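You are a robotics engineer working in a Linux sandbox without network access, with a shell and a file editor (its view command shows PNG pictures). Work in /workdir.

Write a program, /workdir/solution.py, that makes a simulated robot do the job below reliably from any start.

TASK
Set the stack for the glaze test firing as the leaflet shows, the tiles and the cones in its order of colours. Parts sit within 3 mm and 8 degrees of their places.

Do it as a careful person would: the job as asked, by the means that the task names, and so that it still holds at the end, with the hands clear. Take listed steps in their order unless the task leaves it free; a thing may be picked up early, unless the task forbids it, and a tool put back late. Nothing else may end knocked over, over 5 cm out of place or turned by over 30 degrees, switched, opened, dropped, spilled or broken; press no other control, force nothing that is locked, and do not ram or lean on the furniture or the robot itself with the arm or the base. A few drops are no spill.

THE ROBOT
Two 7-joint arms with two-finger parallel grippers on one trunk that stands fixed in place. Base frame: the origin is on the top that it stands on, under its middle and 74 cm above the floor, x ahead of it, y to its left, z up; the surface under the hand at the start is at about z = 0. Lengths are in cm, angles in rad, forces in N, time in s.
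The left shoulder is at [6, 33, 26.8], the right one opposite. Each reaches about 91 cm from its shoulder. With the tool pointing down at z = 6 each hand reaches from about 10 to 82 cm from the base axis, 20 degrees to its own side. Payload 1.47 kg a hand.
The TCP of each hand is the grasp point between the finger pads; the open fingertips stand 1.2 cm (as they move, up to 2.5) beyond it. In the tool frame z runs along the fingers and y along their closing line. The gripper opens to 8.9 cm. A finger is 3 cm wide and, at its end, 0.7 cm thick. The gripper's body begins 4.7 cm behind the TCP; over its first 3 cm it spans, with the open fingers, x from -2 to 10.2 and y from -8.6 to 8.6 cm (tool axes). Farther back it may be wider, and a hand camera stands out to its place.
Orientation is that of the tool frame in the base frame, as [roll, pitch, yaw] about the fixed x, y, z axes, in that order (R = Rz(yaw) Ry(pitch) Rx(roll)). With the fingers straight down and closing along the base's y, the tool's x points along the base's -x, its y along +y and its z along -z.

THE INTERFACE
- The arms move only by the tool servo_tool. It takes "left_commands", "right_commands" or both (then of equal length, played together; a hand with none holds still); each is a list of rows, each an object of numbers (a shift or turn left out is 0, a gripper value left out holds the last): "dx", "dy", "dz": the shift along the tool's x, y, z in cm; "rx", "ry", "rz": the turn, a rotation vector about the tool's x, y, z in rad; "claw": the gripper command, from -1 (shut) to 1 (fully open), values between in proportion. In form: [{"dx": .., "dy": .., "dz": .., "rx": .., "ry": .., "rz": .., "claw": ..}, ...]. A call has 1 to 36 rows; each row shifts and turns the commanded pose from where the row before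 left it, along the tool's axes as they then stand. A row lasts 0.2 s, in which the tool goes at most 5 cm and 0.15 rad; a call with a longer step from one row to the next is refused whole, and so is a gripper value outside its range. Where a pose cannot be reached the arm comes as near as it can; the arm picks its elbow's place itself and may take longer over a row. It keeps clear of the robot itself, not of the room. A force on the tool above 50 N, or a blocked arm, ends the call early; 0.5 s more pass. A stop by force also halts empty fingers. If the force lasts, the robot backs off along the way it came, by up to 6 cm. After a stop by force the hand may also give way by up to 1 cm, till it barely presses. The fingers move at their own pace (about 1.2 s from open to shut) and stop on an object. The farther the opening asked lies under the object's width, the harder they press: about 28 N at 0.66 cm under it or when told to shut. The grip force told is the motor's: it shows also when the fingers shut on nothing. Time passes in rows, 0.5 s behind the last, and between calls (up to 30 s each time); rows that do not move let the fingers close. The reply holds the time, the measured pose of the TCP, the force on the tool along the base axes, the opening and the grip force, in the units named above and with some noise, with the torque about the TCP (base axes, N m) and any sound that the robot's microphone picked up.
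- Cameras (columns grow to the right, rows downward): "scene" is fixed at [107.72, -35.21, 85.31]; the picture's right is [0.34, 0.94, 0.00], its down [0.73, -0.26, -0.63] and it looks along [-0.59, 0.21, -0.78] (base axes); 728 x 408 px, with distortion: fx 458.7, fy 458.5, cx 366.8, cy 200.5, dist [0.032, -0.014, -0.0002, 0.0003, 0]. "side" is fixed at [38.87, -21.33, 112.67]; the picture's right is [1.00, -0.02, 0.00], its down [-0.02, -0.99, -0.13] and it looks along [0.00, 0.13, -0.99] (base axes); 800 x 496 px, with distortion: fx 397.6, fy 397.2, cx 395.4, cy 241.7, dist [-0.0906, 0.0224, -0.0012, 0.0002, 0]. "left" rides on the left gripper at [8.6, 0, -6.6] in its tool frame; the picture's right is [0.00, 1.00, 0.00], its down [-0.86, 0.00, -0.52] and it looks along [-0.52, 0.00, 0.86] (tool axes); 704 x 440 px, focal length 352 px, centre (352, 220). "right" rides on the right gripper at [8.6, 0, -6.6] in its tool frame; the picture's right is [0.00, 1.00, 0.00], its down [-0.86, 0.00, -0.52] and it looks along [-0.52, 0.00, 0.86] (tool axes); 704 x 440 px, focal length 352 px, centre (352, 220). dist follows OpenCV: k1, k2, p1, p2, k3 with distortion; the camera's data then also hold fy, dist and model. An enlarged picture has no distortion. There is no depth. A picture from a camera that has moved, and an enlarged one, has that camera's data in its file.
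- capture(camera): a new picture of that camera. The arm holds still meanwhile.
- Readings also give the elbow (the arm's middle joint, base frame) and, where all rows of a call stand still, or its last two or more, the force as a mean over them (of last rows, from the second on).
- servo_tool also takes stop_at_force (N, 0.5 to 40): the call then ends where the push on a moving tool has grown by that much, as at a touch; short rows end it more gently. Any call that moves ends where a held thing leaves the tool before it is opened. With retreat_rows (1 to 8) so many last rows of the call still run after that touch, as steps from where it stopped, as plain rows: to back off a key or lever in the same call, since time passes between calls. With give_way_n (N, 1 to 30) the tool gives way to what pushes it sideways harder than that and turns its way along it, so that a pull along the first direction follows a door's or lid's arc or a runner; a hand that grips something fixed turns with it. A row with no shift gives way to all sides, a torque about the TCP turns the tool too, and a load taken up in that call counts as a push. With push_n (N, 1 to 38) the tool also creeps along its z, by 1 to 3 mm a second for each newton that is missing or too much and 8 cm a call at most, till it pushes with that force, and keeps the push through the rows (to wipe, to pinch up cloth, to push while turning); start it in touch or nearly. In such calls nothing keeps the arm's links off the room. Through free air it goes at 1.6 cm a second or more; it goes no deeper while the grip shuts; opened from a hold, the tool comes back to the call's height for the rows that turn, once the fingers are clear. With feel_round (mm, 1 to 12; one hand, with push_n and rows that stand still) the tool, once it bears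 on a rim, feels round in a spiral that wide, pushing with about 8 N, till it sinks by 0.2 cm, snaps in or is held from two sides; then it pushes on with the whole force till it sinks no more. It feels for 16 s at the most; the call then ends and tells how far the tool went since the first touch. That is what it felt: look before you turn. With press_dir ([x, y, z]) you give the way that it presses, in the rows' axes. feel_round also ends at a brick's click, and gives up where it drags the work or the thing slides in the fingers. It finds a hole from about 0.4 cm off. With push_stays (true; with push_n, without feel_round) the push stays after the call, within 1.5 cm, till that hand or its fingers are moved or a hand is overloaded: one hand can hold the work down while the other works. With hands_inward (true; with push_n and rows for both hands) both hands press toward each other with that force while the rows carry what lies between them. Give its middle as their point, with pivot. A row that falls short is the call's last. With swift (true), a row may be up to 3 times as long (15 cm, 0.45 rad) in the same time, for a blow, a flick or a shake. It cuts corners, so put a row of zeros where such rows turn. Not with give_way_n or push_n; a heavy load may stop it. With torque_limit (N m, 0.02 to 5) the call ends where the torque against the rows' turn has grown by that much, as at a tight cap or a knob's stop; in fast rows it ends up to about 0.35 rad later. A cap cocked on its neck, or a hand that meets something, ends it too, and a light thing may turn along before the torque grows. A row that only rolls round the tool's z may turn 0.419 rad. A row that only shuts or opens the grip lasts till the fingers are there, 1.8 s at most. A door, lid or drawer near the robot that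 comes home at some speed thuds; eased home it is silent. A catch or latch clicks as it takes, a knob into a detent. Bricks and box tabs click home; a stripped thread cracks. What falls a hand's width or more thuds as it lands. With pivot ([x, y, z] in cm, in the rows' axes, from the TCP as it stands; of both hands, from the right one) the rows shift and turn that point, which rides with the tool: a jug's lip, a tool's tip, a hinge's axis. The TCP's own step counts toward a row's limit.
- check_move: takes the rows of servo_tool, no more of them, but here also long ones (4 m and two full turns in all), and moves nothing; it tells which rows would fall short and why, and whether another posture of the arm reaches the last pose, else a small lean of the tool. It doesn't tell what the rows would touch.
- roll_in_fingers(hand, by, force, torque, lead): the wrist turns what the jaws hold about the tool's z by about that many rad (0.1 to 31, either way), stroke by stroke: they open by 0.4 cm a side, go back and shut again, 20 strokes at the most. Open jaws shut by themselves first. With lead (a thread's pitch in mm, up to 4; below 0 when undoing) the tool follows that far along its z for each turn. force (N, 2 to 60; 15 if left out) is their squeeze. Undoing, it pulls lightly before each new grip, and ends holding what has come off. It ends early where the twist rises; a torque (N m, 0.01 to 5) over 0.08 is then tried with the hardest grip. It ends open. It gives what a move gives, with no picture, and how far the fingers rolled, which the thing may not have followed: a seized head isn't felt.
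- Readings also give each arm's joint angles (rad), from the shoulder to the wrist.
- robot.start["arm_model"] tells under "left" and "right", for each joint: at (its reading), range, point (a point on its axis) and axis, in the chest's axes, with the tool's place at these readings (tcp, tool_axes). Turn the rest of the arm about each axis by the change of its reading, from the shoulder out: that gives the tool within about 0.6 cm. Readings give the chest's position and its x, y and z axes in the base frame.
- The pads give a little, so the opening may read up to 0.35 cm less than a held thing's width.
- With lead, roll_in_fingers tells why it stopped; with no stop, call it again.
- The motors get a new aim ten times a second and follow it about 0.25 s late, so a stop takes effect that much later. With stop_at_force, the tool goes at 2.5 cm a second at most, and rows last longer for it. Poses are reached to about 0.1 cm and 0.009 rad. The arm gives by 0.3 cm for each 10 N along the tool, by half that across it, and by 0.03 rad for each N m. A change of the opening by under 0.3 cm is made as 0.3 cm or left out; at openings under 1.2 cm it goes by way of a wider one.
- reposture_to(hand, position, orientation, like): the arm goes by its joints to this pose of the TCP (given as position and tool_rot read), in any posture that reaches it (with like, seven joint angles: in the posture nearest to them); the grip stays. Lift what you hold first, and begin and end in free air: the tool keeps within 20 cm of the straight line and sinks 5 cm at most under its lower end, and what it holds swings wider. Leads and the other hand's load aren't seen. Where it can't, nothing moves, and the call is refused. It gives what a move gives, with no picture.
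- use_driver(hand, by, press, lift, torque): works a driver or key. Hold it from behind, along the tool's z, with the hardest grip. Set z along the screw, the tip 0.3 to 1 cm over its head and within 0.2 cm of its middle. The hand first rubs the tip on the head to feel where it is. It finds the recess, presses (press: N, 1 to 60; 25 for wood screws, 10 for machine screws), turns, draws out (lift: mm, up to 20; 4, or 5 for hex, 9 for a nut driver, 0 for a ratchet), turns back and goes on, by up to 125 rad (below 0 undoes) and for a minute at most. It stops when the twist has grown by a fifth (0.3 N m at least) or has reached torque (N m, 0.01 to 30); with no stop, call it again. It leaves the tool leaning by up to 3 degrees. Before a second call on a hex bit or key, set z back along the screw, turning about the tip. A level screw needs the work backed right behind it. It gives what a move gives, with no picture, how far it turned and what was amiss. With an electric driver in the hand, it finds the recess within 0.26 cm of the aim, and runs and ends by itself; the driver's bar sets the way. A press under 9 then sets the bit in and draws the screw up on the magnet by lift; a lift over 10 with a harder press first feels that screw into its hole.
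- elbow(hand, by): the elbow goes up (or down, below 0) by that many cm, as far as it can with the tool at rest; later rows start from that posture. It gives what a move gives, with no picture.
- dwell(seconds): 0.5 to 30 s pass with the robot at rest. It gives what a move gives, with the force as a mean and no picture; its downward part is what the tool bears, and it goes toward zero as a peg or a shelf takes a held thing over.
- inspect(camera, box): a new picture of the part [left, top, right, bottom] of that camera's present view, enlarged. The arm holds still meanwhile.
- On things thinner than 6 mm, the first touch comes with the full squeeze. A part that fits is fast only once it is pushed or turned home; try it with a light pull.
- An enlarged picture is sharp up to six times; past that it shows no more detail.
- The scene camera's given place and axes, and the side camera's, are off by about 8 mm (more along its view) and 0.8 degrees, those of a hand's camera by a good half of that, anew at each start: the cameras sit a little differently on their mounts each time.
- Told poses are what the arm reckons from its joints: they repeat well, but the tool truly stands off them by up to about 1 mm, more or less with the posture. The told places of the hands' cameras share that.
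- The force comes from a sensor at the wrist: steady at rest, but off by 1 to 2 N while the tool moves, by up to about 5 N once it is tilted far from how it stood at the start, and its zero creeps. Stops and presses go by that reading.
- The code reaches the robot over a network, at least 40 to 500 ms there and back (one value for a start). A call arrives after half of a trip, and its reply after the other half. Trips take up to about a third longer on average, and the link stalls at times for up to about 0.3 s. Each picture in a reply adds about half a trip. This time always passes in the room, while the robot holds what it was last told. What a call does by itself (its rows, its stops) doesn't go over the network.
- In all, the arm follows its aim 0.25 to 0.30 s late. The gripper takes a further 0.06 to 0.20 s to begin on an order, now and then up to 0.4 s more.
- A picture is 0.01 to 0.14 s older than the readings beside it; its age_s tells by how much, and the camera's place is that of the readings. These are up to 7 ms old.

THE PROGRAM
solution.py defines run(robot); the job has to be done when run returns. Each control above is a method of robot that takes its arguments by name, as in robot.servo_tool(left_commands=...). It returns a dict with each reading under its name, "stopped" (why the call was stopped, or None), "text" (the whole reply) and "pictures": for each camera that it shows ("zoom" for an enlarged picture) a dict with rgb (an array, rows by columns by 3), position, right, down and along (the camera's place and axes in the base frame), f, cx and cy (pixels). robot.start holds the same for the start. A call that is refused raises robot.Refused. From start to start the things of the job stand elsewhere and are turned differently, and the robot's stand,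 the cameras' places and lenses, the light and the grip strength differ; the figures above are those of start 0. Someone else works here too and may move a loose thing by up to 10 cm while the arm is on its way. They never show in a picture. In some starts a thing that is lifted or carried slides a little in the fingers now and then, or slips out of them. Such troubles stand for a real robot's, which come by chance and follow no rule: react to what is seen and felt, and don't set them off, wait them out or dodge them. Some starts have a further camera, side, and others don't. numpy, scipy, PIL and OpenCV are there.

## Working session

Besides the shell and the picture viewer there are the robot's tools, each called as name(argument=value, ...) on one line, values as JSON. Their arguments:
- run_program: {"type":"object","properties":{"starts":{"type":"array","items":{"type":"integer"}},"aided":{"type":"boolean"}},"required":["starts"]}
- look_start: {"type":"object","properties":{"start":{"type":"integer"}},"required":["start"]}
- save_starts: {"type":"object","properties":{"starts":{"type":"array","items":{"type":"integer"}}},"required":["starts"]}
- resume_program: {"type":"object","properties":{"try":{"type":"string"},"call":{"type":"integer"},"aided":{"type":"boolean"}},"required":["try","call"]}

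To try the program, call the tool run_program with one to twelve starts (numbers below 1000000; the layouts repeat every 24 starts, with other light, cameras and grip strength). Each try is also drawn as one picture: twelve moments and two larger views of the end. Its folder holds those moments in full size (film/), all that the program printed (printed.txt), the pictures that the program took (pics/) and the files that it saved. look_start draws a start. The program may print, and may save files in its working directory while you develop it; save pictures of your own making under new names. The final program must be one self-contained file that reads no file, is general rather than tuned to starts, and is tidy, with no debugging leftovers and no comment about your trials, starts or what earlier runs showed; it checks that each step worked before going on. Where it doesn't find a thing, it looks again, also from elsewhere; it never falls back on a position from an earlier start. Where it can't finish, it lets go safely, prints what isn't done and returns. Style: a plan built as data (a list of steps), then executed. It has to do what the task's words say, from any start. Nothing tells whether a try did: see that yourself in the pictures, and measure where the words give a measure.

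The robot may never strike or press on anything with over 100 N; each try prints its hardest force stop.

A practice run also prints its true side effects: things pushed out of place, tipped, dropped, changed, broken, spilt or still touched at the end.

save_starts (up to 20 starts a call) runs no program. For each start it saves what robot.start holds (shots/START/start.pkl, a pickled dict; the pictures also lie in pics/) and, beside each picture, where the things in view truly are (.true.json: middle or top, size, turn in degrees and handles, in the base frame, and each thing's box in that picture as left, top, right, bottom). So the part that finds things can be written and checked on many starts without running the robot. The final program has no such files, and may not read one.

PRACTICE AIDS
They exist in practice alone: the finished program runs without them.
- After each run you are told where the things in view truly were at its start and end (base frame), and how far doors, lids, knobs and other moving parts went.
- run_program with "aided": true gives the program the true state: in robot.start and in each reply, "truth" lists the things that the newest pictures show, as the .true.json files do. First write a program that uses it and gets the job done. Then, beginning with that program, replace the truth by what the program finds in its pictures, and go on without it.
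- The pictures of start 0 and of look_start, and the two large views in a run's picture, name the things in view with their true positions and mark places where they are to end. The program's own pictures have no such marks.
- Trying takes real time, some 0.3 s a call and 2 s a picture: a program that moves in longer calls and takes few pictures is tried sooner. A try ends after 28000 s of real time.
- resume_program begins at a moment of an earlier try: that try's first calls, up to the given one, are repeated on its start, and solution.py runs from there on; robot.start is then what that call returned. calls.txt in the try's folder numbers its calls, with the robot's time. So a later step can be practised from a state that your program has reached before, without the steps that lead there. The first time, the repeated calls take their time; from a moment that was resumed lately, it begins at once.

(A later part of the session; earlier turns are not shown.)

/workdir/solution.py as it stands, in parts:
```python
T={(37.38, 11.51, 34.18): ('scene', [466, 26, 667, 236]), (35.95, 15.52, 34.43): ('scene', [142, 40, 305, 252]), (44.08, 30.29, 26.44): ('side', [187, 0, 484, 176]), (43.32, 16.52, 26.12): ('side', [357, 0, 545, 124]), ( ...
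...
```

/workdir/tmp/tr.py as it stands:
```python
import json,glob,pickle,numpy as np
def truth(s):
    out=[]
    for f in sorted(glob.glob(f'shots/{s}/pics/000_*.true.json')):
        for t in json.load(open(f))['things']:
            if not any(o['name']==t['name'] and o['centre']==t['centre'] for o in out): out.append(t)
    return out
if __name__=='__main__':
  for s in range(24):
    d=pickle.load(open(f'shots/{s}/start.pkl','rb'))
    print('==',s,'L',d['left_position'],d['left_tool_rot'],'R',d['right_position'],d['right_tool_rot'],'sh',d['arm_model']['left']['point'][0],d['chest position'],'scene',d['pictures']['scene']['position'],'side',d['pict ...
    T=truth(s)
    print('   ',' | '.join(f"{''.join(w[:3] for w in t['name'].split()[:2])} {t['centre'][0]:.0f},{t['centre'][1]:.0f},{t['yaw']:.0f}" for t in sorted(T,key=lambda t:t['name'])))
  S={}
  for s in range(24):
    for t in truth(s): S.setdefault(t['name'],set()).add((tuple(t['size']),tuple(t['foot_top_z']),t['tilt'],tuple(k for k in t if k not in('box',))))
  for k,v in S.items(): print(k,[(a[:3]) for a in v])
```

View /workdir/tmp/a.png

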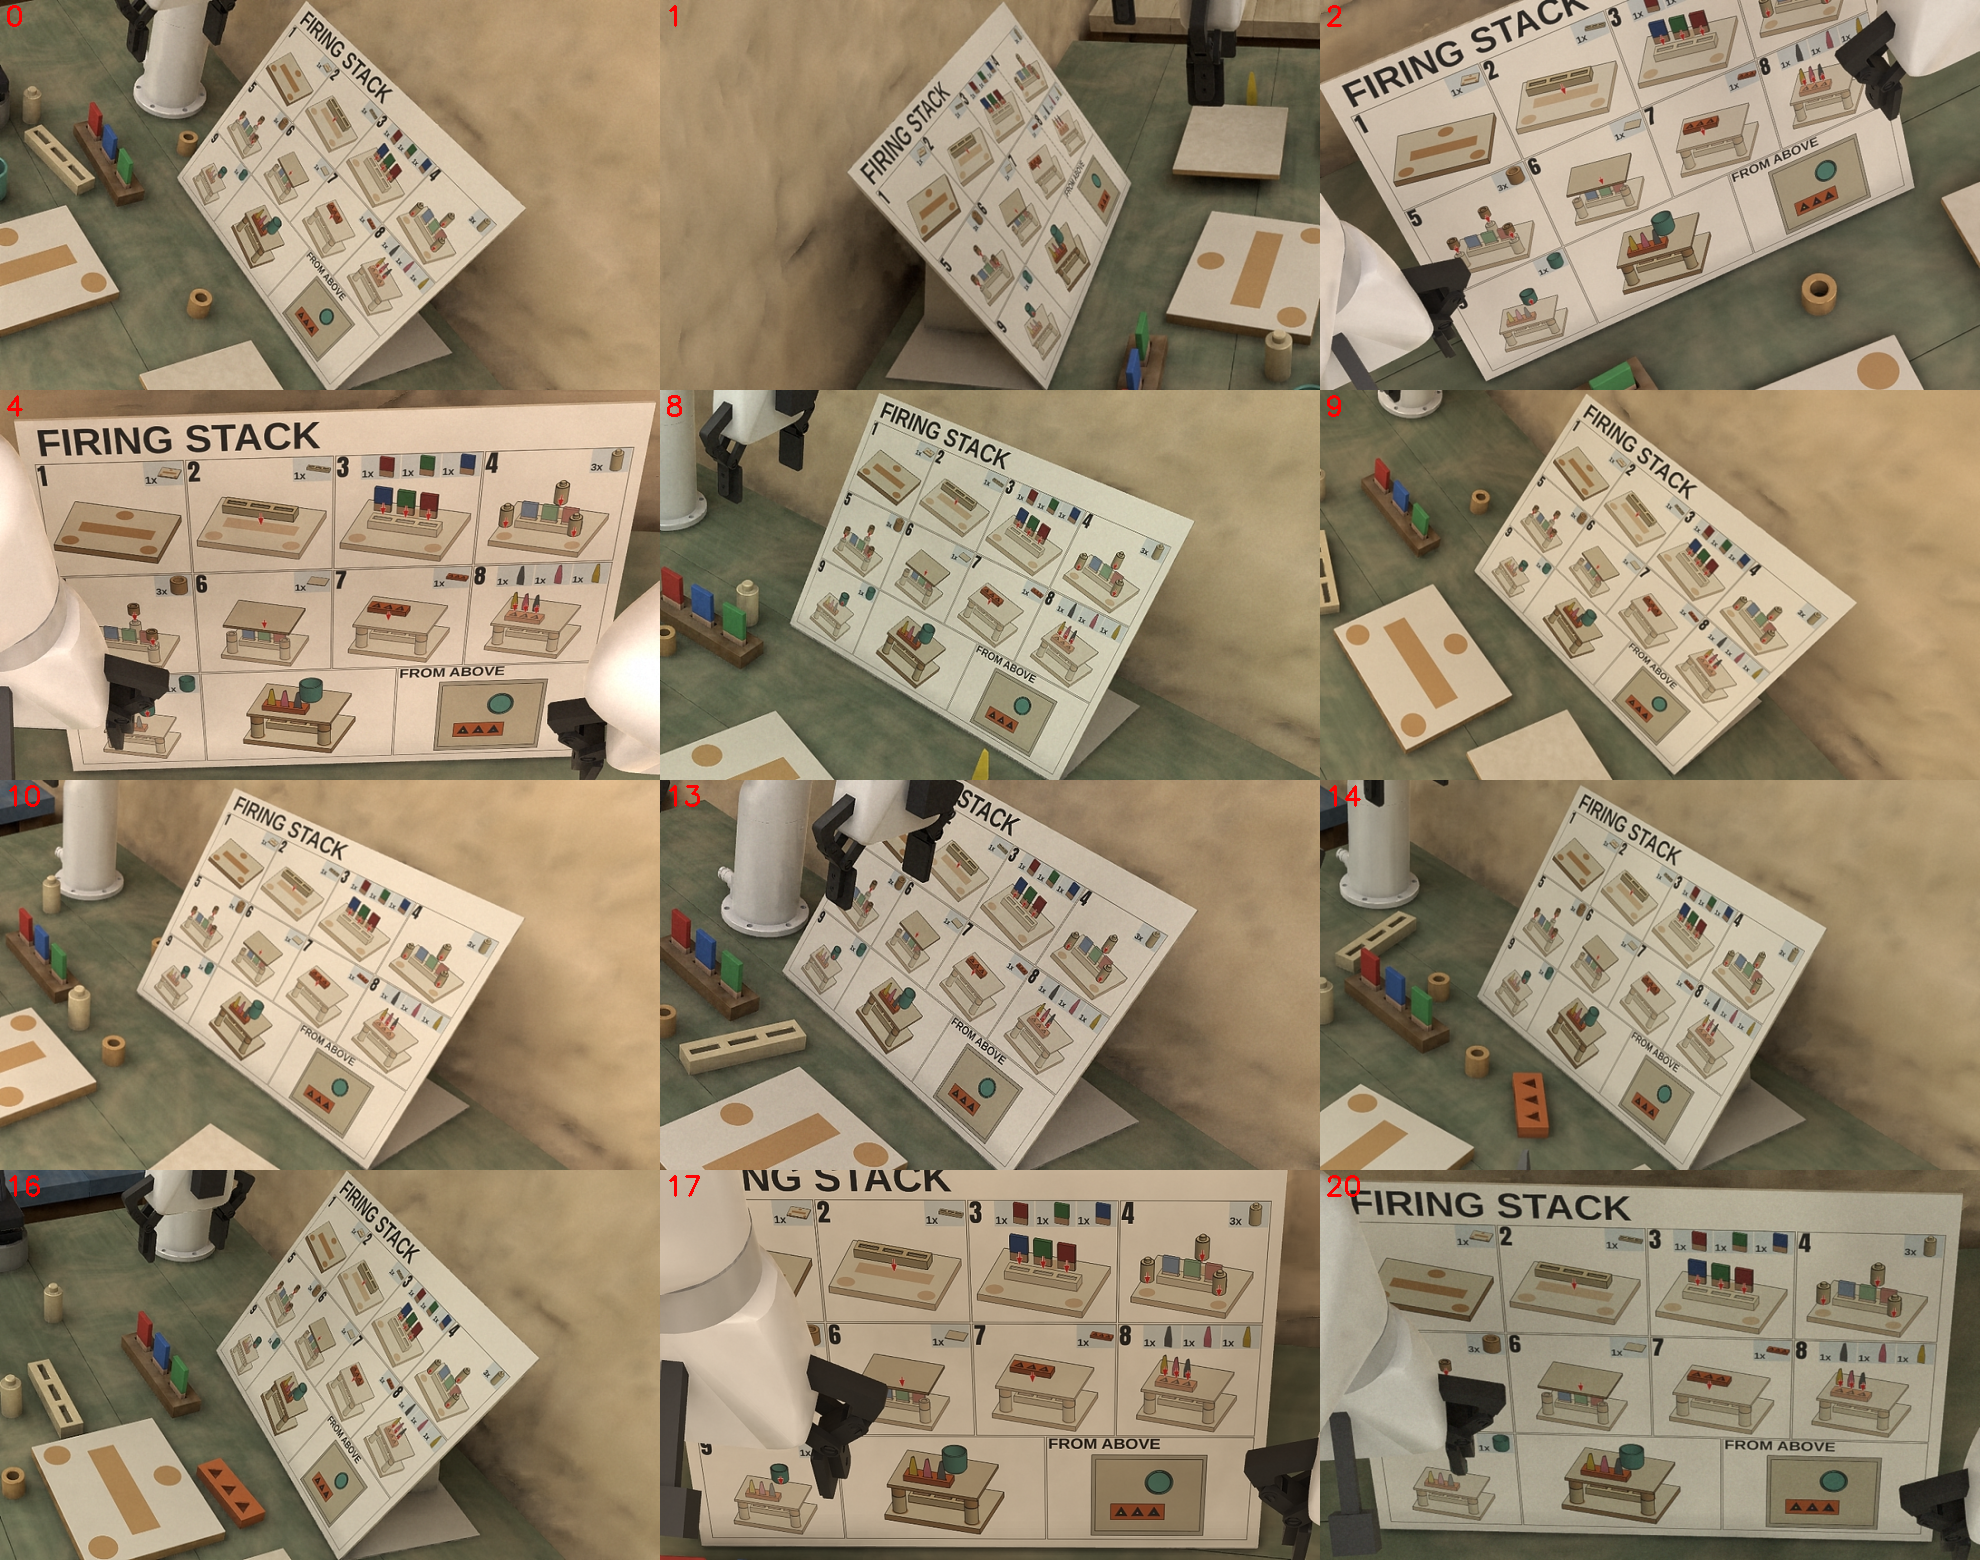

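```bash
cd /workdir
cat > tmp/base.py <<'E'
import numpy as np, cv2, time, math, pickle
from scipy.spatial.transform import Rotation as Rot
def rv(v): return cv2.Rodrigues(np.asarray(v,float))[0]
def logR(R): return Rot.from_matrix(R).as_rotvec()
def rpy(a): return Rot.from_euler('xyz',a).as_matrix()
def torpy(R): return Rot.from_matrix(R).as_euler('xyz').tolist()
def down(yaw=0,tilt=0,roll=0):
    # yaw: direction the camera looks toward; tilt: fingers lean forward
    return rv([0,0,yaw])@rv([0,-tilt,0])@rv([roll,0,0])@np.diag([-1.,1,-1])
class Arm:
    def __init__(s,start,side):
        m=start['arm_model'][side]; C=np.array(start['chest axes']).T; o=np.array(start['chest position'])
        s.at=np.array(m['at']); s.lim=np.array(m['range']); s.P=np.array(m['point'])@C.T+o; s.A=np.array(m['axis'])@C.T
        s.A/=np.linalg.norm(s.A,axis=1)[:,None]
        s.tcp=C@np.array(m['tcp'])+o; s.R0=C@np.array(m['tool_axes']).T
    def fk(s,q):
        R=np.eye(3);t=np.zeros(3);P=[];A=[]
        for i in range(7):
            P.append(R@s.P[i]+t);A.append(R@s.A[i])
            Ri=rv(s.A[i]*(q[i]-s.at[i])); t=t+R@(s.P[i]-Ri@s.P[i]); R=R@Ri
        return R@s.tcp+t,R@s.R0,np.array(P),np.array(A)
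    def ik(s,p,R,q,n=200):
        q=np.array(q,float)
        for _ in range(n):
            c,Rc,P,A=s.fk(q); e=np.r_[p-c,20*logR(R@Rc.T)]
            if np.linalg.norm(e)<1e-3: return q
            J=np.vstack([np.cross(A,c-P).T,20*A.T]); d=J.T@np.linalg.solve(J@J.T+1.0*np.eye(6),e)
            q=np.clip(q+d*min(1,0.3/np.abs(d).max()),s.lim[:,0]+.02,s.lim[:,1]-.02)
        return None
class Bot:
    def __init__(s,robot):
        s.r=robot; s.s=dict(robot.start); s.arm={h:Arm(robot.start,h) for h in('left','right')}
    def call(s,name,**k):
        t=time.time(); r=getattr(s.r,name)(**k); t0=s.s['t']; s.s.update(r)
        print(name,'real %.1f'%(time.time()-t),'sim %.1f'%(s.s['t']-t0),r.get('stopped'),list(r.get('pictures',{})))
        return r
    def pose(s,h): return np.array(s.s[h+'_position']),rpy(s.s[h+'_tool_rot'])
    def q(s,h): return np.array(s.s[h+'_joint angles'])
    def move(s,h,p,R=None,claw=None,step=4.,**k):
        p0,R0=s.pose(h); R=R0 if R is None else R; p=np.array(p,float); w=logR(R0.T@R)
        n=max(1,int(np.ceil(max(np.linalg.norm(p-p0)/step,np.linalg.norm(w)/.13))))
        rows=[]
        for i in range(n):
            d=(R0@rv(w*i/n)).T@(p-p0)/n
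            r=dict(zip(('dx','dy','dz','rx','ry','rz'),map(float,np.r_[d,w/n])))
            if claw is not None: r['claw']=claw
            rows.append(r)
        for i in range(0,n,36): r=s.call('servo_tool',**{h+'_commands':rows[i:i+36]},**k)
        p1,R1=s.pose(h); print('  err',(p1-p).round(2),logR(R1@R.T).round(3),'q',s.q(h))
        return r
    def go(s,h,p,R,like=None):
        k={} if like is None else dict(like=[float(a) for a in like])
        r=s.call('reposture_to',hand=h,position=[float(a) for a in p],orientation=torpy(R),**k)
        p1,R1=s.pose(h); print('  err',(p1-p).round(2),logR(R1@R.T).round(3),'q',s.q(h),'like',None if like is None else np.round(like,3))
        return r
    def zoom(s,cam,pic,P,half):
        d=np.array(P)-pic['position']; z=d@pic['along']; u=pic['cx']+pic['f']*(d@pic['right'])/z; v=pic['cy']+pic['f']*(d@pic['down'])/z
        H,W=pic['rgb'].shape[:2]; a=half*pic['f']/z; b=a*H/W
        box=[int(max(0,u-a)),int(max(0,v-b)),int(min(W,u+a)),int(min(H,v+b))]
        return s.call('inspect',camera=cam,box=box)['pictures']['zoom']
E
cat > tmp/p.py <<'E'
def run(robot):
    b=Bot(robot)
    print([t['name'] for t in robot.start.get('truth',[])])
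    r=b.move('right',[45,-15,22],down(0))
    print(r['text']); print([k for k in r])
    r=b.call('capture',camera='right'); print(r['text']); print([k for k in r])
    q=b.arm['right'].ik(np.array([57,-11.4,14.]),down(0,-0.3),b.q('right'))
    r=b.go('right',np.array([57,-11.4,14.]),down(0,-0.3),q); print(r['text'])
    pic=b.call('capture',camera='right')['pictures']['right']
    b.zoom('right',pic,[59.2,-11.4,1.6],7)
    r=b.call('check_move',right_commands=[dict(dx=-40.)]); print(r['text'],[k for k in r])
    # leaflet
    p=np.array([52,16,27.]);R=down(np.pi/2,0.3)
    q=b.arm['left'].ik(p,R,b.q('left')); print(q)
    b.move('left',p,R)
    pic=b.call('capture',camera='left')['pictures']['left']
E
cat tmp/base.py tmp/p.py > solution.py
```

```text
(no output)
```

run_program(starts=[0], aided=true)

```text
start 0: the program ran to its end; ended at 8 s after 8 calls; force stops 0; side effects: none; picture: runs/005_start0/film.png
truly, at the start (base frame, cm): marked bottom shelf middle [35.4, -5.6, 0.8], turned 92.0 degrees; spigot prop middle [5.8, -7.4, 3.0], turned -79.0 degrees; prop extension middle [49.5, 15.2, 1.4], turned 164.0 degrees; spigot prop middle [31.4, -24.9, 3.0], turned -48.0 degrees; prop extension middle [9.3, -14.5, 1.4], turned 173.0 degrees; spigot prop middle [3.7, 7.9, 3.0], turned 34.0 degrees; prop extension middle [19.6, 29.1, 1.4], turned 22.0 degrees; slotted tile setter middle [15.6, 8.1, 1.0], turned 13.0 degrees; blue trial tile middle [18.6, 15.3, 3.6], turned -1.0 degrees; green trial tile middle [24.4, 15.3, 3.6], turned -1.0 degrees; red trial tile middle [12.8, 15.4, 3.6], turned -1.0 degrees; thin top shelf middle [68.7, 9.4, 3.3], turned 0.0 degrees; cone plaque middle [59.2, -11.4, 0.8], turned 86.0 degrees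; yellow witness cone middle [84.6, 0.4, 3.0], turned -110.0 degrees; pink witness cone middle [87.5, -5.1, 3.0], turned -107.0 degrees; grey witness cone middle [68.7, -17.6, 3.0], turned 33.0 degrees
truly, at the end (base frame, cm): marked bottom shelf middle [35.4, -5.6, 0.8], turned 92.0 degrees; spigot prop middle [5.8, -7.4, 3.0], turned -79.0 degrees; prop extension middle [49.5, 15.2, 1.4], turned 164.0 degrees; spigot prop middle [31.4, -24.9, 3.0], turned -48.0 degrees; prop extension middle [9.3, -14.5, 1.4], turned 173.0 degrees; spigot prop middle [3.7, 7.9, 3.0], turned 34.0 degrees; prop extension middle [19.6, 29.1, 1.4], turned 22.0 degrees; slotted tile setter middle [15.6, 8.1, 1.0], turned 13.0 degrees; blue trial tile middle [18.6, 15.3, 3.6], turned -1.0 degrees; green trial tile middle [24.4, 15.3, 3.6], turned -1.0 degrees; red trial tile middle [12.8, 15.4, 3.6], turned -1.0 degrees; thin top shelf middle [68.7, 9.4, 3.3], turned 0.0 degrees; cone plaque middle [59.2, -11.4, 0.8], turned 86.0 degrees; yellow witness cone middle [84.6, 0.4, 3.0], turned -110.0 degrees; pink witness cone middle [87.5, -5.1, 3.0], turned -107.0 degrees; grey witness cone middle [68.7, -17.6, 3.0], turned 33.0 degrees
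, 36.9, 56.19]
right_position: [45.01, -15.04, 22.04]
right_tool_rot: [-3.136, -0.004, 3.14]
right_contact_force: [-0.2, 0.1, -0.3]
right_wrist_torque: [-0.02, -0.03, 0.01]
right_width: 8.89
right_finger_force: 0.0
right_joint angles: [1.607, -0.278, -1.098, 2.187, -0.279, 1.105, -2.484]
right_elbow: [10.9, -38.59, 55.6]
right joints allow a turn about the tool's z of: [5.585, -1.047]
chest position: [-0.01, 0.0, 26.8]
chest axes: [[1.0, 0.0, 0.0], [0.0, 1.0, 0.0], [0.0, 0.0, 1.0]]
['stopped', 'text', 't', 'left_position', 'left_tool_rot', 'left_contact_force', 'left_wrist_torque', 'left_width', 'left_finger_force', 'left_joint angles', 'left_elbow', 'right_position', 'right_tool_rot', 'right_contact_force', 'right_wrist_torque', 'right_width', 'right_finger_force', 'right_joint angles', 'right_elbow', "right joints allow a turn about the tool's z of", 'chest position', 'chest axes', 'truth', 'pictures']
capture real 1.1 sim 0.0 None ['right']
taken
['stopped', 'text', 'taken', 'truth', 'pictures']
reposture_to real 2.5 sim 2.8 None []
  err [-0.02 -0.01  0.1 ] [-0.002 -0.002  0.002] q [ 0.757  0.665 -0.559  1.426  0.407  1.45  -3.005] like [ 0.807  0.69  -0.635  1.42   0.457  1.467 -3.034]
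t: 4.2
left_position: [37.38, 11.51, 34.18]
left_tool_rot: [3.142, 0.0, 3.14]
left_contact_force: [-0.1, 0.2, 0.0]
left_wrist_torque: [-0.03, -0.02, 0.0]
left_width: 8.89
left_finger_force: 0.1
left_joint angles: [0.782, -0.335, -0.15, 2.049, -0.049, 1.426, -2.496]
left_elbow: [3.21, 36.9, 56.19]
right_position: [56.98, -11.41, 14.1]
right_tool_rot: [-3.14, -0.298, -3.14]
right_contact_force: [0.6, 0.1, 0.2]
right_wrist_torque: [0.0, 0.08, -0.01]
right_width: 8.89
right_finger_force: 0.0
right_joint angles: [0.757, 0.665, -0.559, 1.426, 0.407, 1.45, -3.005]
right_elbow: [23.6, -20.19, 47.1]
chest position: [-0.01, 0.0, 26.8]
chest axes: [[1.0, 0.0, 0.0], [0.0, 1.0, 0.0], [0.0, 0.0, 1.0]]
capture real 1.0 sim 0.0 None ['right']
inspect real 0.8 sim 0.0 None ['zoom']
check_move real 0.7 sim 0.0 None []
right hand would fall short: row 1 (row 1: the arm is stretched; short by 29.7 cm and 0.0 rad; no clear posture reaches the last pose from here) ['stopped', 'text', 'right hand would fall short', 'truth', 'pictures']
[ 0.57080468  0.15025162 -0.09940544  1.73725467 -0.25532954  1.39980072
 -1.0371506 ]
servo_tool real 4.0 sim 3.6 None []
  err [0.03 0.02 0.  ] [-0.003 -0.002 -0.001] q [ 0.585  0.148 -0.115  1.738 -0.251  1.396 -1.04 ]
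capture real 1.6 sim 0.0 None ['left']
```

```bash
cd /workdir && ls runs/005_start0/pics; head -c 900 runs/005_start0/printed.txt; python3 -c "
import cv2,numpy as np,glob
fs=[f for f in sorted(glob.glob('runs/005_start0/pics/*.png')) if '/000' not in f]
ims=[cv2.resize(cv2.imread(f),(704,440)) for f in fs]
cv2.imwrite('tmp/a.png',np.vstack([np.hstack(ims[i*2:i*2+2]) for i in range(2)]))
"
```

```text
000_left.json
000_left.png
000_right.json
000_right.png
000_scene.json
000_scene.png
000_side.json
000_side.png
002_right.json
002_right.png
004_right.json
004_right.png
005_zoom.json
005_zoom.png
009_left.json
009_left.png
['marked bottom shelf', 'spigot prop', 'prop extension', 'spigot prop', 'prop extension', 'spigot prop', 'prop extension', 'slotted tile setter', 'blue trial tile', 'green trial tile', 'red trial tile', 'thin top shelf', 'cone plaque', 'yellow witness cone', 'pink witness cone', 'grey witness cone']
servo_tool real 1.8 sim 1.4 None []
  err [ 0.01 -0.04  0.04] [-0.006  0.004 -0.002] q [ 1.607 -0.278 -1.098  2.187 -0.279  1.105 -2.484]
t: 1.4
left_position: [37.38, 11.51, 34.19]
left_tool_rot: [3.142, 0.0, 3.14]
left_contact_force: [0.0, 0.0, 0.0]
left_wrist_torque: [0.01, 0.0, 0.0]
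left_width: 8.89
left_finger_force: 0.1
left_joint angles: [0.782, -0.337, -0.15, 2.049, -0.049, 1.424, -2.496]
left_elbow: [3.21, 36.9, 56.19]
right_position: [45.01, -15.04, 22.04]
right_tool_rot: [-3.136, -0.004, 3.14]
right_contact_force: [-0.2, 0.1, -0.3]
right_wrist_torque: [-0.02, -0.03, 0.01]
right_wid
```

View /workdir/tmp/a.png

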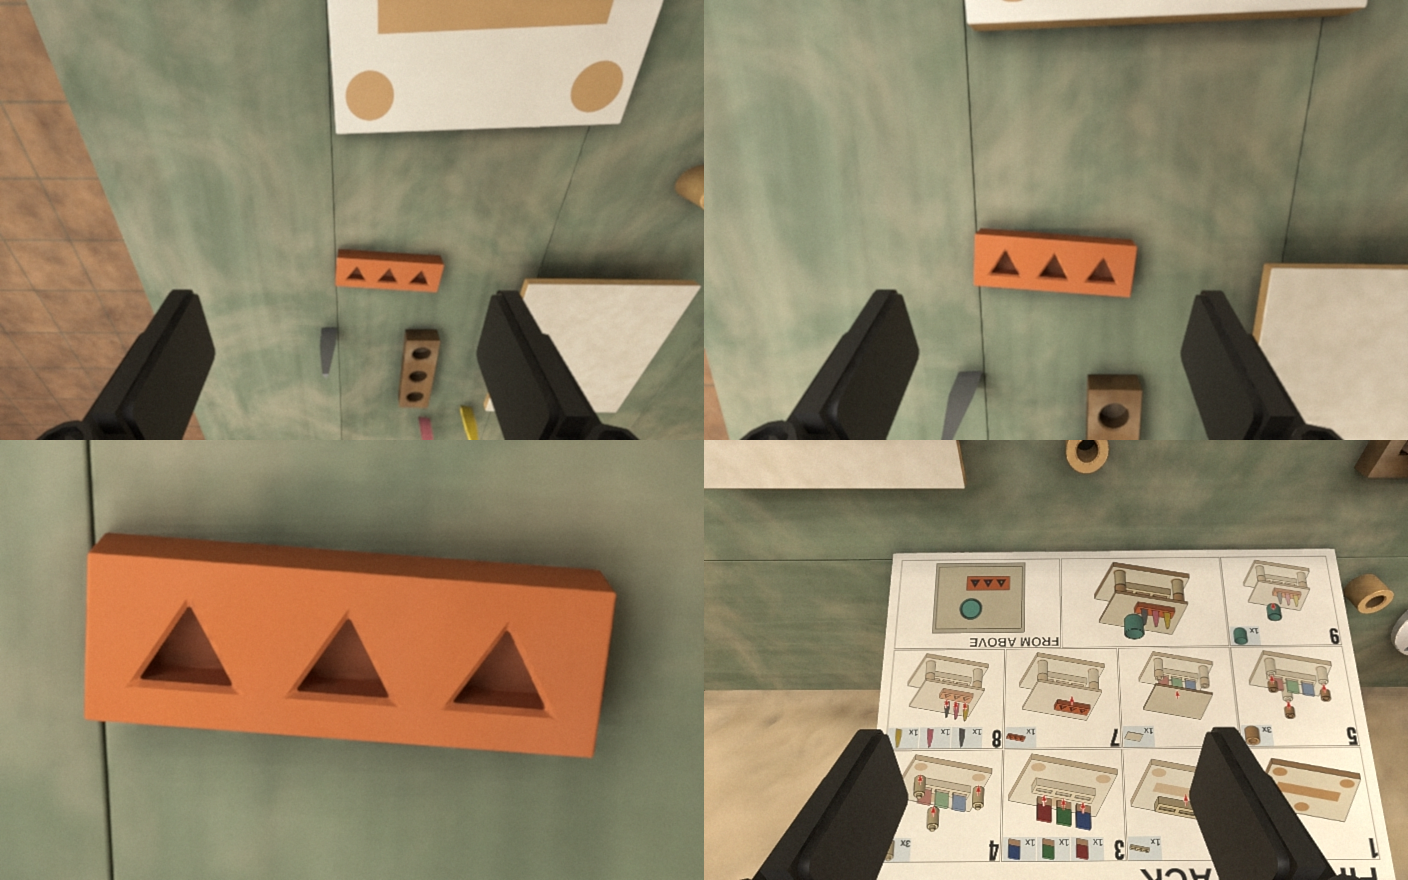

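```bash
cd /workdir && cat >> tmp/base.py <<'E'
    def solve(s,h,p,R,tries=30):
        a=s.arm[h]; rng=np.random.default_rng(0); best=None
        for i in range(tries):
            q0=s.q(h)+(rng.normal(size=7)*[.6,.3,.4,.3,.5,.4,1.8] if i else 0)
            q=a.ik(np.array(p,float),R,np.clip(q0,a.lim[:,0]+.1,a.lim[:,1]-.1),60)
            if q is None: continue
            c=np.abs(q-s.q(h)).sum()-0.1*a.fk(q)[2][3][2]
            if best is None or c<best[0]: best=(c,q)
        return None if best is None else best[1]
    def look(s,h,T,dist,yaw,pitch,half=None):
        # pitch: camera's angle off straight down
        R=down(yaw,pitch-0.543); al=R@np.array([-.517,0,.856]); c=np.array(T)-al*dist; p=c-R@np.array([8.6,0,-6.6])
        q=s.solve(h,p,R)
        if q is None: print('NO IK',T); return
        try: s.go(h,p,R,q)
        except s.r.Refused as e: print('REFUSED',e); return
        s.call('dwell',seconds=0.5)
        pic=s.call('capture',camera=h)['pictures'][h]
        if half: return s.zoom(h,pic,T,half)
        return pic
E
cat > tmp/p.py <<'E'
def run(robot):
    b=Bot(robot); O={}
    b.move('left',[52,16,27.],down(np.pi/2,0.3))
    O['leaf']=b.call('capture',camera='left')['pictures']['left']
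    O['above']=b.call('inspect',camera='left',box=[200,108,360,208])['pictures']['zoom']
    O['final']=b.call('inspect',camera='left',box=[360,108,520,208])['pictures']['zoom']
    O['s3']=b.call('inspect',camera='left',box=[200,305,420,440])['pictures']['zoom']
    b.move('left',[42,10,30.],down(np.pi/2,0.0))
    O['ext1']=b.look('left',[49.5,15.2,2.8],25,np.pi/2,0,3.5)
    O['ext2']=b.look('left',[49.5,15.2,1.4],25,np.pi/2,0.7,4)
    b.move('left',[42,10,30.],down(np.pi/2,0.0))
    O['set1']=b.look('left',[15.6,8.1,2],27,-np.pi/2+.23,0.,9.5)
    O['til1']=b.look('left',[18.6,15.3,3],27,-np.pi/2,0.,12)
    b.go('left',[30,15,30.],down(0,0))
    O['til2']=b.look('left',[18.6,15.3,3],32,np.pi/2,0.7,12)
    b.go('left',[35,30,45.],down(0,0))
    O['pro1']=b.look('right',[31.4,-24.9,5],25,0,0,3.5)
    O['pro2']=b.look('right',[31.4,-24.9,3],25,np.pi/2,1.1,7)
    b.go('right',[35,-15,30.],down(0,0))
    O['cup1']=b.look('right',[18,-5,4],27,np.pi/2,0,7)
    O['cup2']=b.look('right',[18,-5,3],30,np.pi/2+.5,.8,8)
    b.go('right',[45,-15,30.],down(0,0))
    O['con1']=b.look('right',[68.7,-17.6,3],27,0,0,3.5)
    O['con2']=b.look('right',[68.7,-17.6,3],25,0,1.1,7)
    O['pla1']=b.look('right',[59.2,-11.4,1.6],22,0,0,6.5)
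    b.go('right',[45,-15,30.],down(0,0))
    O['top1']=b.look('right',[68.7,9.4,2],45,0.9,1.2,16)
    pickle.dump(O,open('O.pkl','wb'))
E
cat tmp/base.py tmp/p.py > solution.py
```

```text
(no output)
```

run_program(starts=[0])

```text
start 0: the program ran to its end; ended at 70 s after 53 calls; force stops 0; side effects: none; picture: runs/006_start0/film.png
truly, at the start (base frame, cm): marked bottom shelf middle [35.4, -5.6, 0.8], turned 92.0 degrees; spigot prop middle [5.8, -7.4, 3.0], turned -79.0 degrees; prop extension middle [49.5, 15.2, 1.4], turned 164.0 degrees; spigot prop middle [31.4, -24.9, 3.0], turned -48.0 degrees; prop extension middle [9.3, -14.5, 1.4], turned 173.0 degrees; spigot prop middle [3.7, 7.9, 3.0], turned 34.0 degrees; prop extension middle [19.6, 29.1, 1.4], turned 22.0 degrees; slotted tile setter middle [15.6, 8.1, 1.0], turned 13.0 degrees; blue trial tile middle [18.6, 15.3, 3.6], turned -1.0 degrees; green trial tile middle [24.4, 15.3, 3.6], turned -1.0 degrees; red trial tile middle [12.8, 15.4, 3.6], turned -1.0 degrees; thin top shelf middle [68.7, 9.4, 3.3], turned 0.0 degrees; cone plaque middle [59.2, -11.4, 0.8], turned 86.0 degrees; yellow witness cone middle [84.6, 0.4, 3.0], turned -110.0 degrees; pink witness cone middle [87.5, -5.1, 3.0], turned -107.0 degrees; grey witness cone middle [68.7, -17.6, 3.0], turned 33.0 degrees
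truly, at the end (base frame, cm): marked bottom shelf middle [35.4, -5.6, 0.8], turned 92.0 degrees; spigot prop middle [5.8, -7.4, 3.0], turned -79.0 degrees; prop extension middle [49.5, 15.2, 1.4], turned 164.0 degrees; spigot prop middle [31.4, -24.9, 3.0], turned -48.0 degrees; prop extension middle [9.3, -14.5, 1.4], turned 173.0 degrees; spigot prop middle [3.7, 7.9, 3.0], turned 34.0 degrees; prop extension middle [19.6, 29.1, 1.4], turned 22.0 degrees; slotted tile setter middle [15.6, 8.1, 1.0], turned 13.0 degrees; blue trial tile middle [18.6, 15.3, 3.6], turned -1.0 degrees; green trial tile middle [24.4, 15.3, 3.6], turned -1.0 degrees; red trial tile middle [12.8, 15.4, 3.6], turned -1.0 degrees; thin top shelf middle [68.7, 9.4, 3.3], turned 0.0 degrees; cone plaque middle [59.2, -11.4, 0.8], turned 86.0 degrees; yellow witness cone middle [84.6, 0.4, 3.0], turned -110.0 degrees; pink witness cone middle [87.5, -5.1, 3.0], turned -107.0 degrees; grey witness cone middle [68.7, -17.6, 3.0], turned 33.0 degrees
 like [ 2.144 -0.609 -0.802  2.404 -0.447  1.382  0.032]
dwell real 1.2 sim 1.1 None []
capture real 1.7 sim 0.0 None ['left']
inspect real 0.9 sim 0.0 None ['zoom']
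reposture_to real 2.3 sim 1.8 stopped (left hand): the arm was blocked (forearm on something outside); the commanded pose is now the measured one []
  err [-13.6  -24.98 -20.49] [ 0.123 -0.091  1.418] q [ 1.951 -0.571 -0.703  2.36  -0.382  1.398 -0.269] like None
reposture_to real 2.3 sim 1.7 None []
  err [ 0.02  0.   -0.01] [ 0.001  0.003 -0.   ] q [ 1.248 -0.136 -1.025  2.197  0.019  1.545 -2.887] like [ 1.299 -0.153 -1.069  2.199  0.005  1.543 -2.872]
dwell real 1.1 sim 1.1 None []
capture real 1.1 sim 0.0 None ['right']
inspect real 0.9 sim 0.0 None ['zoom']
reposture_to real 6.8 sim 6.0 None []
  err [-0.02  0.02 -0.02] [ 0.001 -0.    -0.003] q [ 0.356 -0.625 -0.902  2.777  0.042  1.012  1.161] like [ 0.357 -0.62  -0.9    2.774  0.046  1.013  1.156]
dwell real 1.9 sim 1.1 None []
capture real 1.2 sim 0.0 None ['right']
inspect real 1.1 sim 0.0 None ['zoom']
reposture_to real 6.4 sim 5.1 None []
  err [-0.01  0.06  0.02] [-0.001 -0.002 -0.001] q [ 0.888 -0.49  -0.265  2.279 -0.127  1.339 -2.459] like None
REFUSED it found no way there; nothing moved
reposture_to real 6.4 sim 6.1 None []
  err [ 0.01 -0.01  0.  ] [ 0.002 -0.003 -0.   ] q [ 0.796 -0.85  -0.197  2.827  0.117  1.112  1.682] like [ 0.845 -0.854 -0.243  2.825  0.078  1.111  1.716]
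dwell real 2.1 sim 1.1 None []
capture real 1.1 sim 0.0 None ['right']
inspect real 0.9 sim 0.0 None ['zoom']
reposture_to real 6.8 sim 6.0 None []
  err [ 0.04  0.02 -0.03] [-0.    -0.     0.002] q [ 0.881 -0.182 -0.412  2.012 -0.075  1.297 -2.648] like None
NO IK [68.7, -17.6, 3]
reposture_to real 3.3 sim 3.0 None []
  err [ 0.02 -0.01  0.01] [0.001 0.    0.002] q [ 0.806  0.161 -0.557  2.384 -0.634  0.099 -2.248] like [ 0.884  0.168 -0.628  2.389 -0.589  0.096 -2.28 ]
dwell real 1.0 sim 1.1 None []
capture real 1.2 sim 0.0 None ['right']
inspect real 0.8 sim 0.0 None ['zoom']
NO IK [59.2, -11.4, 1.6]
reposture_to real 2.3 sim 2.9 None []
  err [-0.01 -0.03  0.02] [ 0.004 -0.007  0.002] q [ 0.855 -0.188 -0.387  2.021 -0.073  1.29  -2.649] like None
reposture_to real 2.6 sim 2.4 None []
  err [ 0.01 -0.    0.01] [-0.002 -0.     0.003] q [ 1.658 -0.838 -1.45   2.536 -1.093  0.394 -3.039] like [ 1.658 -0.838 -1.452  2.536 -1.096  0.392 -3.034]
dwell real 0.8 sim 1.1 None []
capture real 1.1 sim 0.0 None ['right']
inspect real 0.8 sim 0.0 None ['zoom']
```

```bash
cd /workdir && head -32 runs/006_start0/printed.txt | cut -c1-170; ls runs/006_start0 runs/006_start0/film; cat > tmp/mo.py <<'E'
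import cv2,numpy as np
def mont(ims,cols=2,size=(704,440),out='tmp/a.png',labels=None):
    ims=[cv2.resize(i,size,interpolation=cv2.INTER_AREA).copy() for i in ims]
    if labels:
        for i,l in zip(ims,labels): cv2.putText(i,str(l),(5,22),0,0.7,(0,0,255),2)
    while len(ims)%cols: ims.append(np.zeros_like(ims[0]))
    cv2.imwrite(out,np.vstack([np.hstack(ims[i:i+cols]) for i in range(0,len(ims),cols)]))
E
python3 -c "
import sys;sys.path.insert(0,'tmp')
from mo import *
import pickle
O=pickle.load(open('runs/006_start0/O.pkl','rb'))
K=[k for k in O if O[k] is not None and k!='leaf']
print(K)
mont([O[k]['rgb'][...,::-1] for k in K[:6]],2,labels=K[:6]); mont([O[k]['rgb'][...,::-1] for k in K[6:]],2,labels=K[6:],out='tmp/b.png')
"
```

```text
servo_tool real 4.1 sim 3.2 None []
  err [0.06 0.01 0.  ] [-0.     0.001  0.005] q [ 0.585  0.154 -0.117  1.733 -0.251  1.401 -1.035]
capture real 1.2 sim 0.0 None ['left']
inspect real 0.8 sim 0.0 None ['zoom']
inspect real 0.8 sim 0.0 None ['zoom']
inspect real 0.8 sim 0.0 None ['zoom']
servo_tool real 2.0 sim 2.2 None []
  err [-0.09  0.03  0.03] [ 0.002 -0.002 -0.007] q [ 0.627 -0.18  -0.052  2.026 -0.012  1.295 -0.998]
reposture_to real 2.7 sim 2.0 None []
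  err [ 0.01  0.02 -0.05] [-0.    -0.    -0.003] q [ 4.470e-01  2.000e-03 -3.580e-01  2.264e+00  6.860e-01  9.510e-01
 -1.916e+00] like [ 6.120e-01 -1.000e-03 -5.220e-01  2.266e+00  6.860e-01  9.470e-01
 -1.911e+00]
dwell real 0.8 sim 1.1 None []
capture real 1.0 sim 0.0 None ['left']
inspect real 0.7 sim 0.0 None ['zoom']
reposture_to real 2.1 sim 2.3 None []
  err [-0.01 -0.    0.03] [-0.    -0.004 -0.001] q [ 0.757  0.237 -0.206  1.96  -0.101  1.03  -0.96 ] like [ 0.831  0.245 -0.287  1.957 -0.076  1.032 -0.979]
dwell real 1.8 sim 1.1 None []
capture real 0.9 sim 0.0 None ['left']
inspect real 0.9 sim 0.0 None ['zoom']
servo_tool real 2.3 sim 2.0 None []
  err [0.04 0.   0.04] [0.002 0.002 0.004] q [ 0.75  -0.175 -0.168  2.016 -0.031  1.3   -0.974]
reposture_to real 4.3 sim 3.9 None []
  err [-0.02  0.01  0.02] [ 0.003 -0.004 -0.004] q [ 2.625 -0.199 -1.312  2.196 -0.182  1.552 -3.058] like [ 2.668 -0.234 -1.348  2.193 -0.202  1.557 -3.031]
dwell real 1.6 sim 1.0 None []
capture real 1.0 sim 0.0 None ['left']
inspect real 0.9 sim 0.0 None ['zoom']
reposture_to real 2.0 sim 2.0 None []
  err [-0.02 -0.03 -0.02] [-0.004  0.001  0.003] q [ 2.393 -0.599 -1.03   2.381 -0.49   1.698 -3.028] like [ 2.389 -0.591 -1.028  2.379 -0.488  1.697 -3.034]
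dwell real 1.2 sim 1.1 None []
capture real 1.2 sim 0.0 None ['left']
inspect real 0.9 sim 0.0 None ['zoom']
runs/006_start0:
O.pkl
calls.txt
film
film.png
pics
printed.txt
solution.py

runs/006_start0/film:
00_0s.png
01_5s.png
02_11s.png
03_18s.png
04_24s.png
05_30s.png
06_40s.png
07_46s.png
08_52s.png
09_59s.png
10_66s.png
11_70s.png
['above', 'final', 's3', 'ext1', 'ext2', 'set1', 'til1', 'til2', 'pro1', 'pro2', 'cup2', 'con2', 'top1']
```

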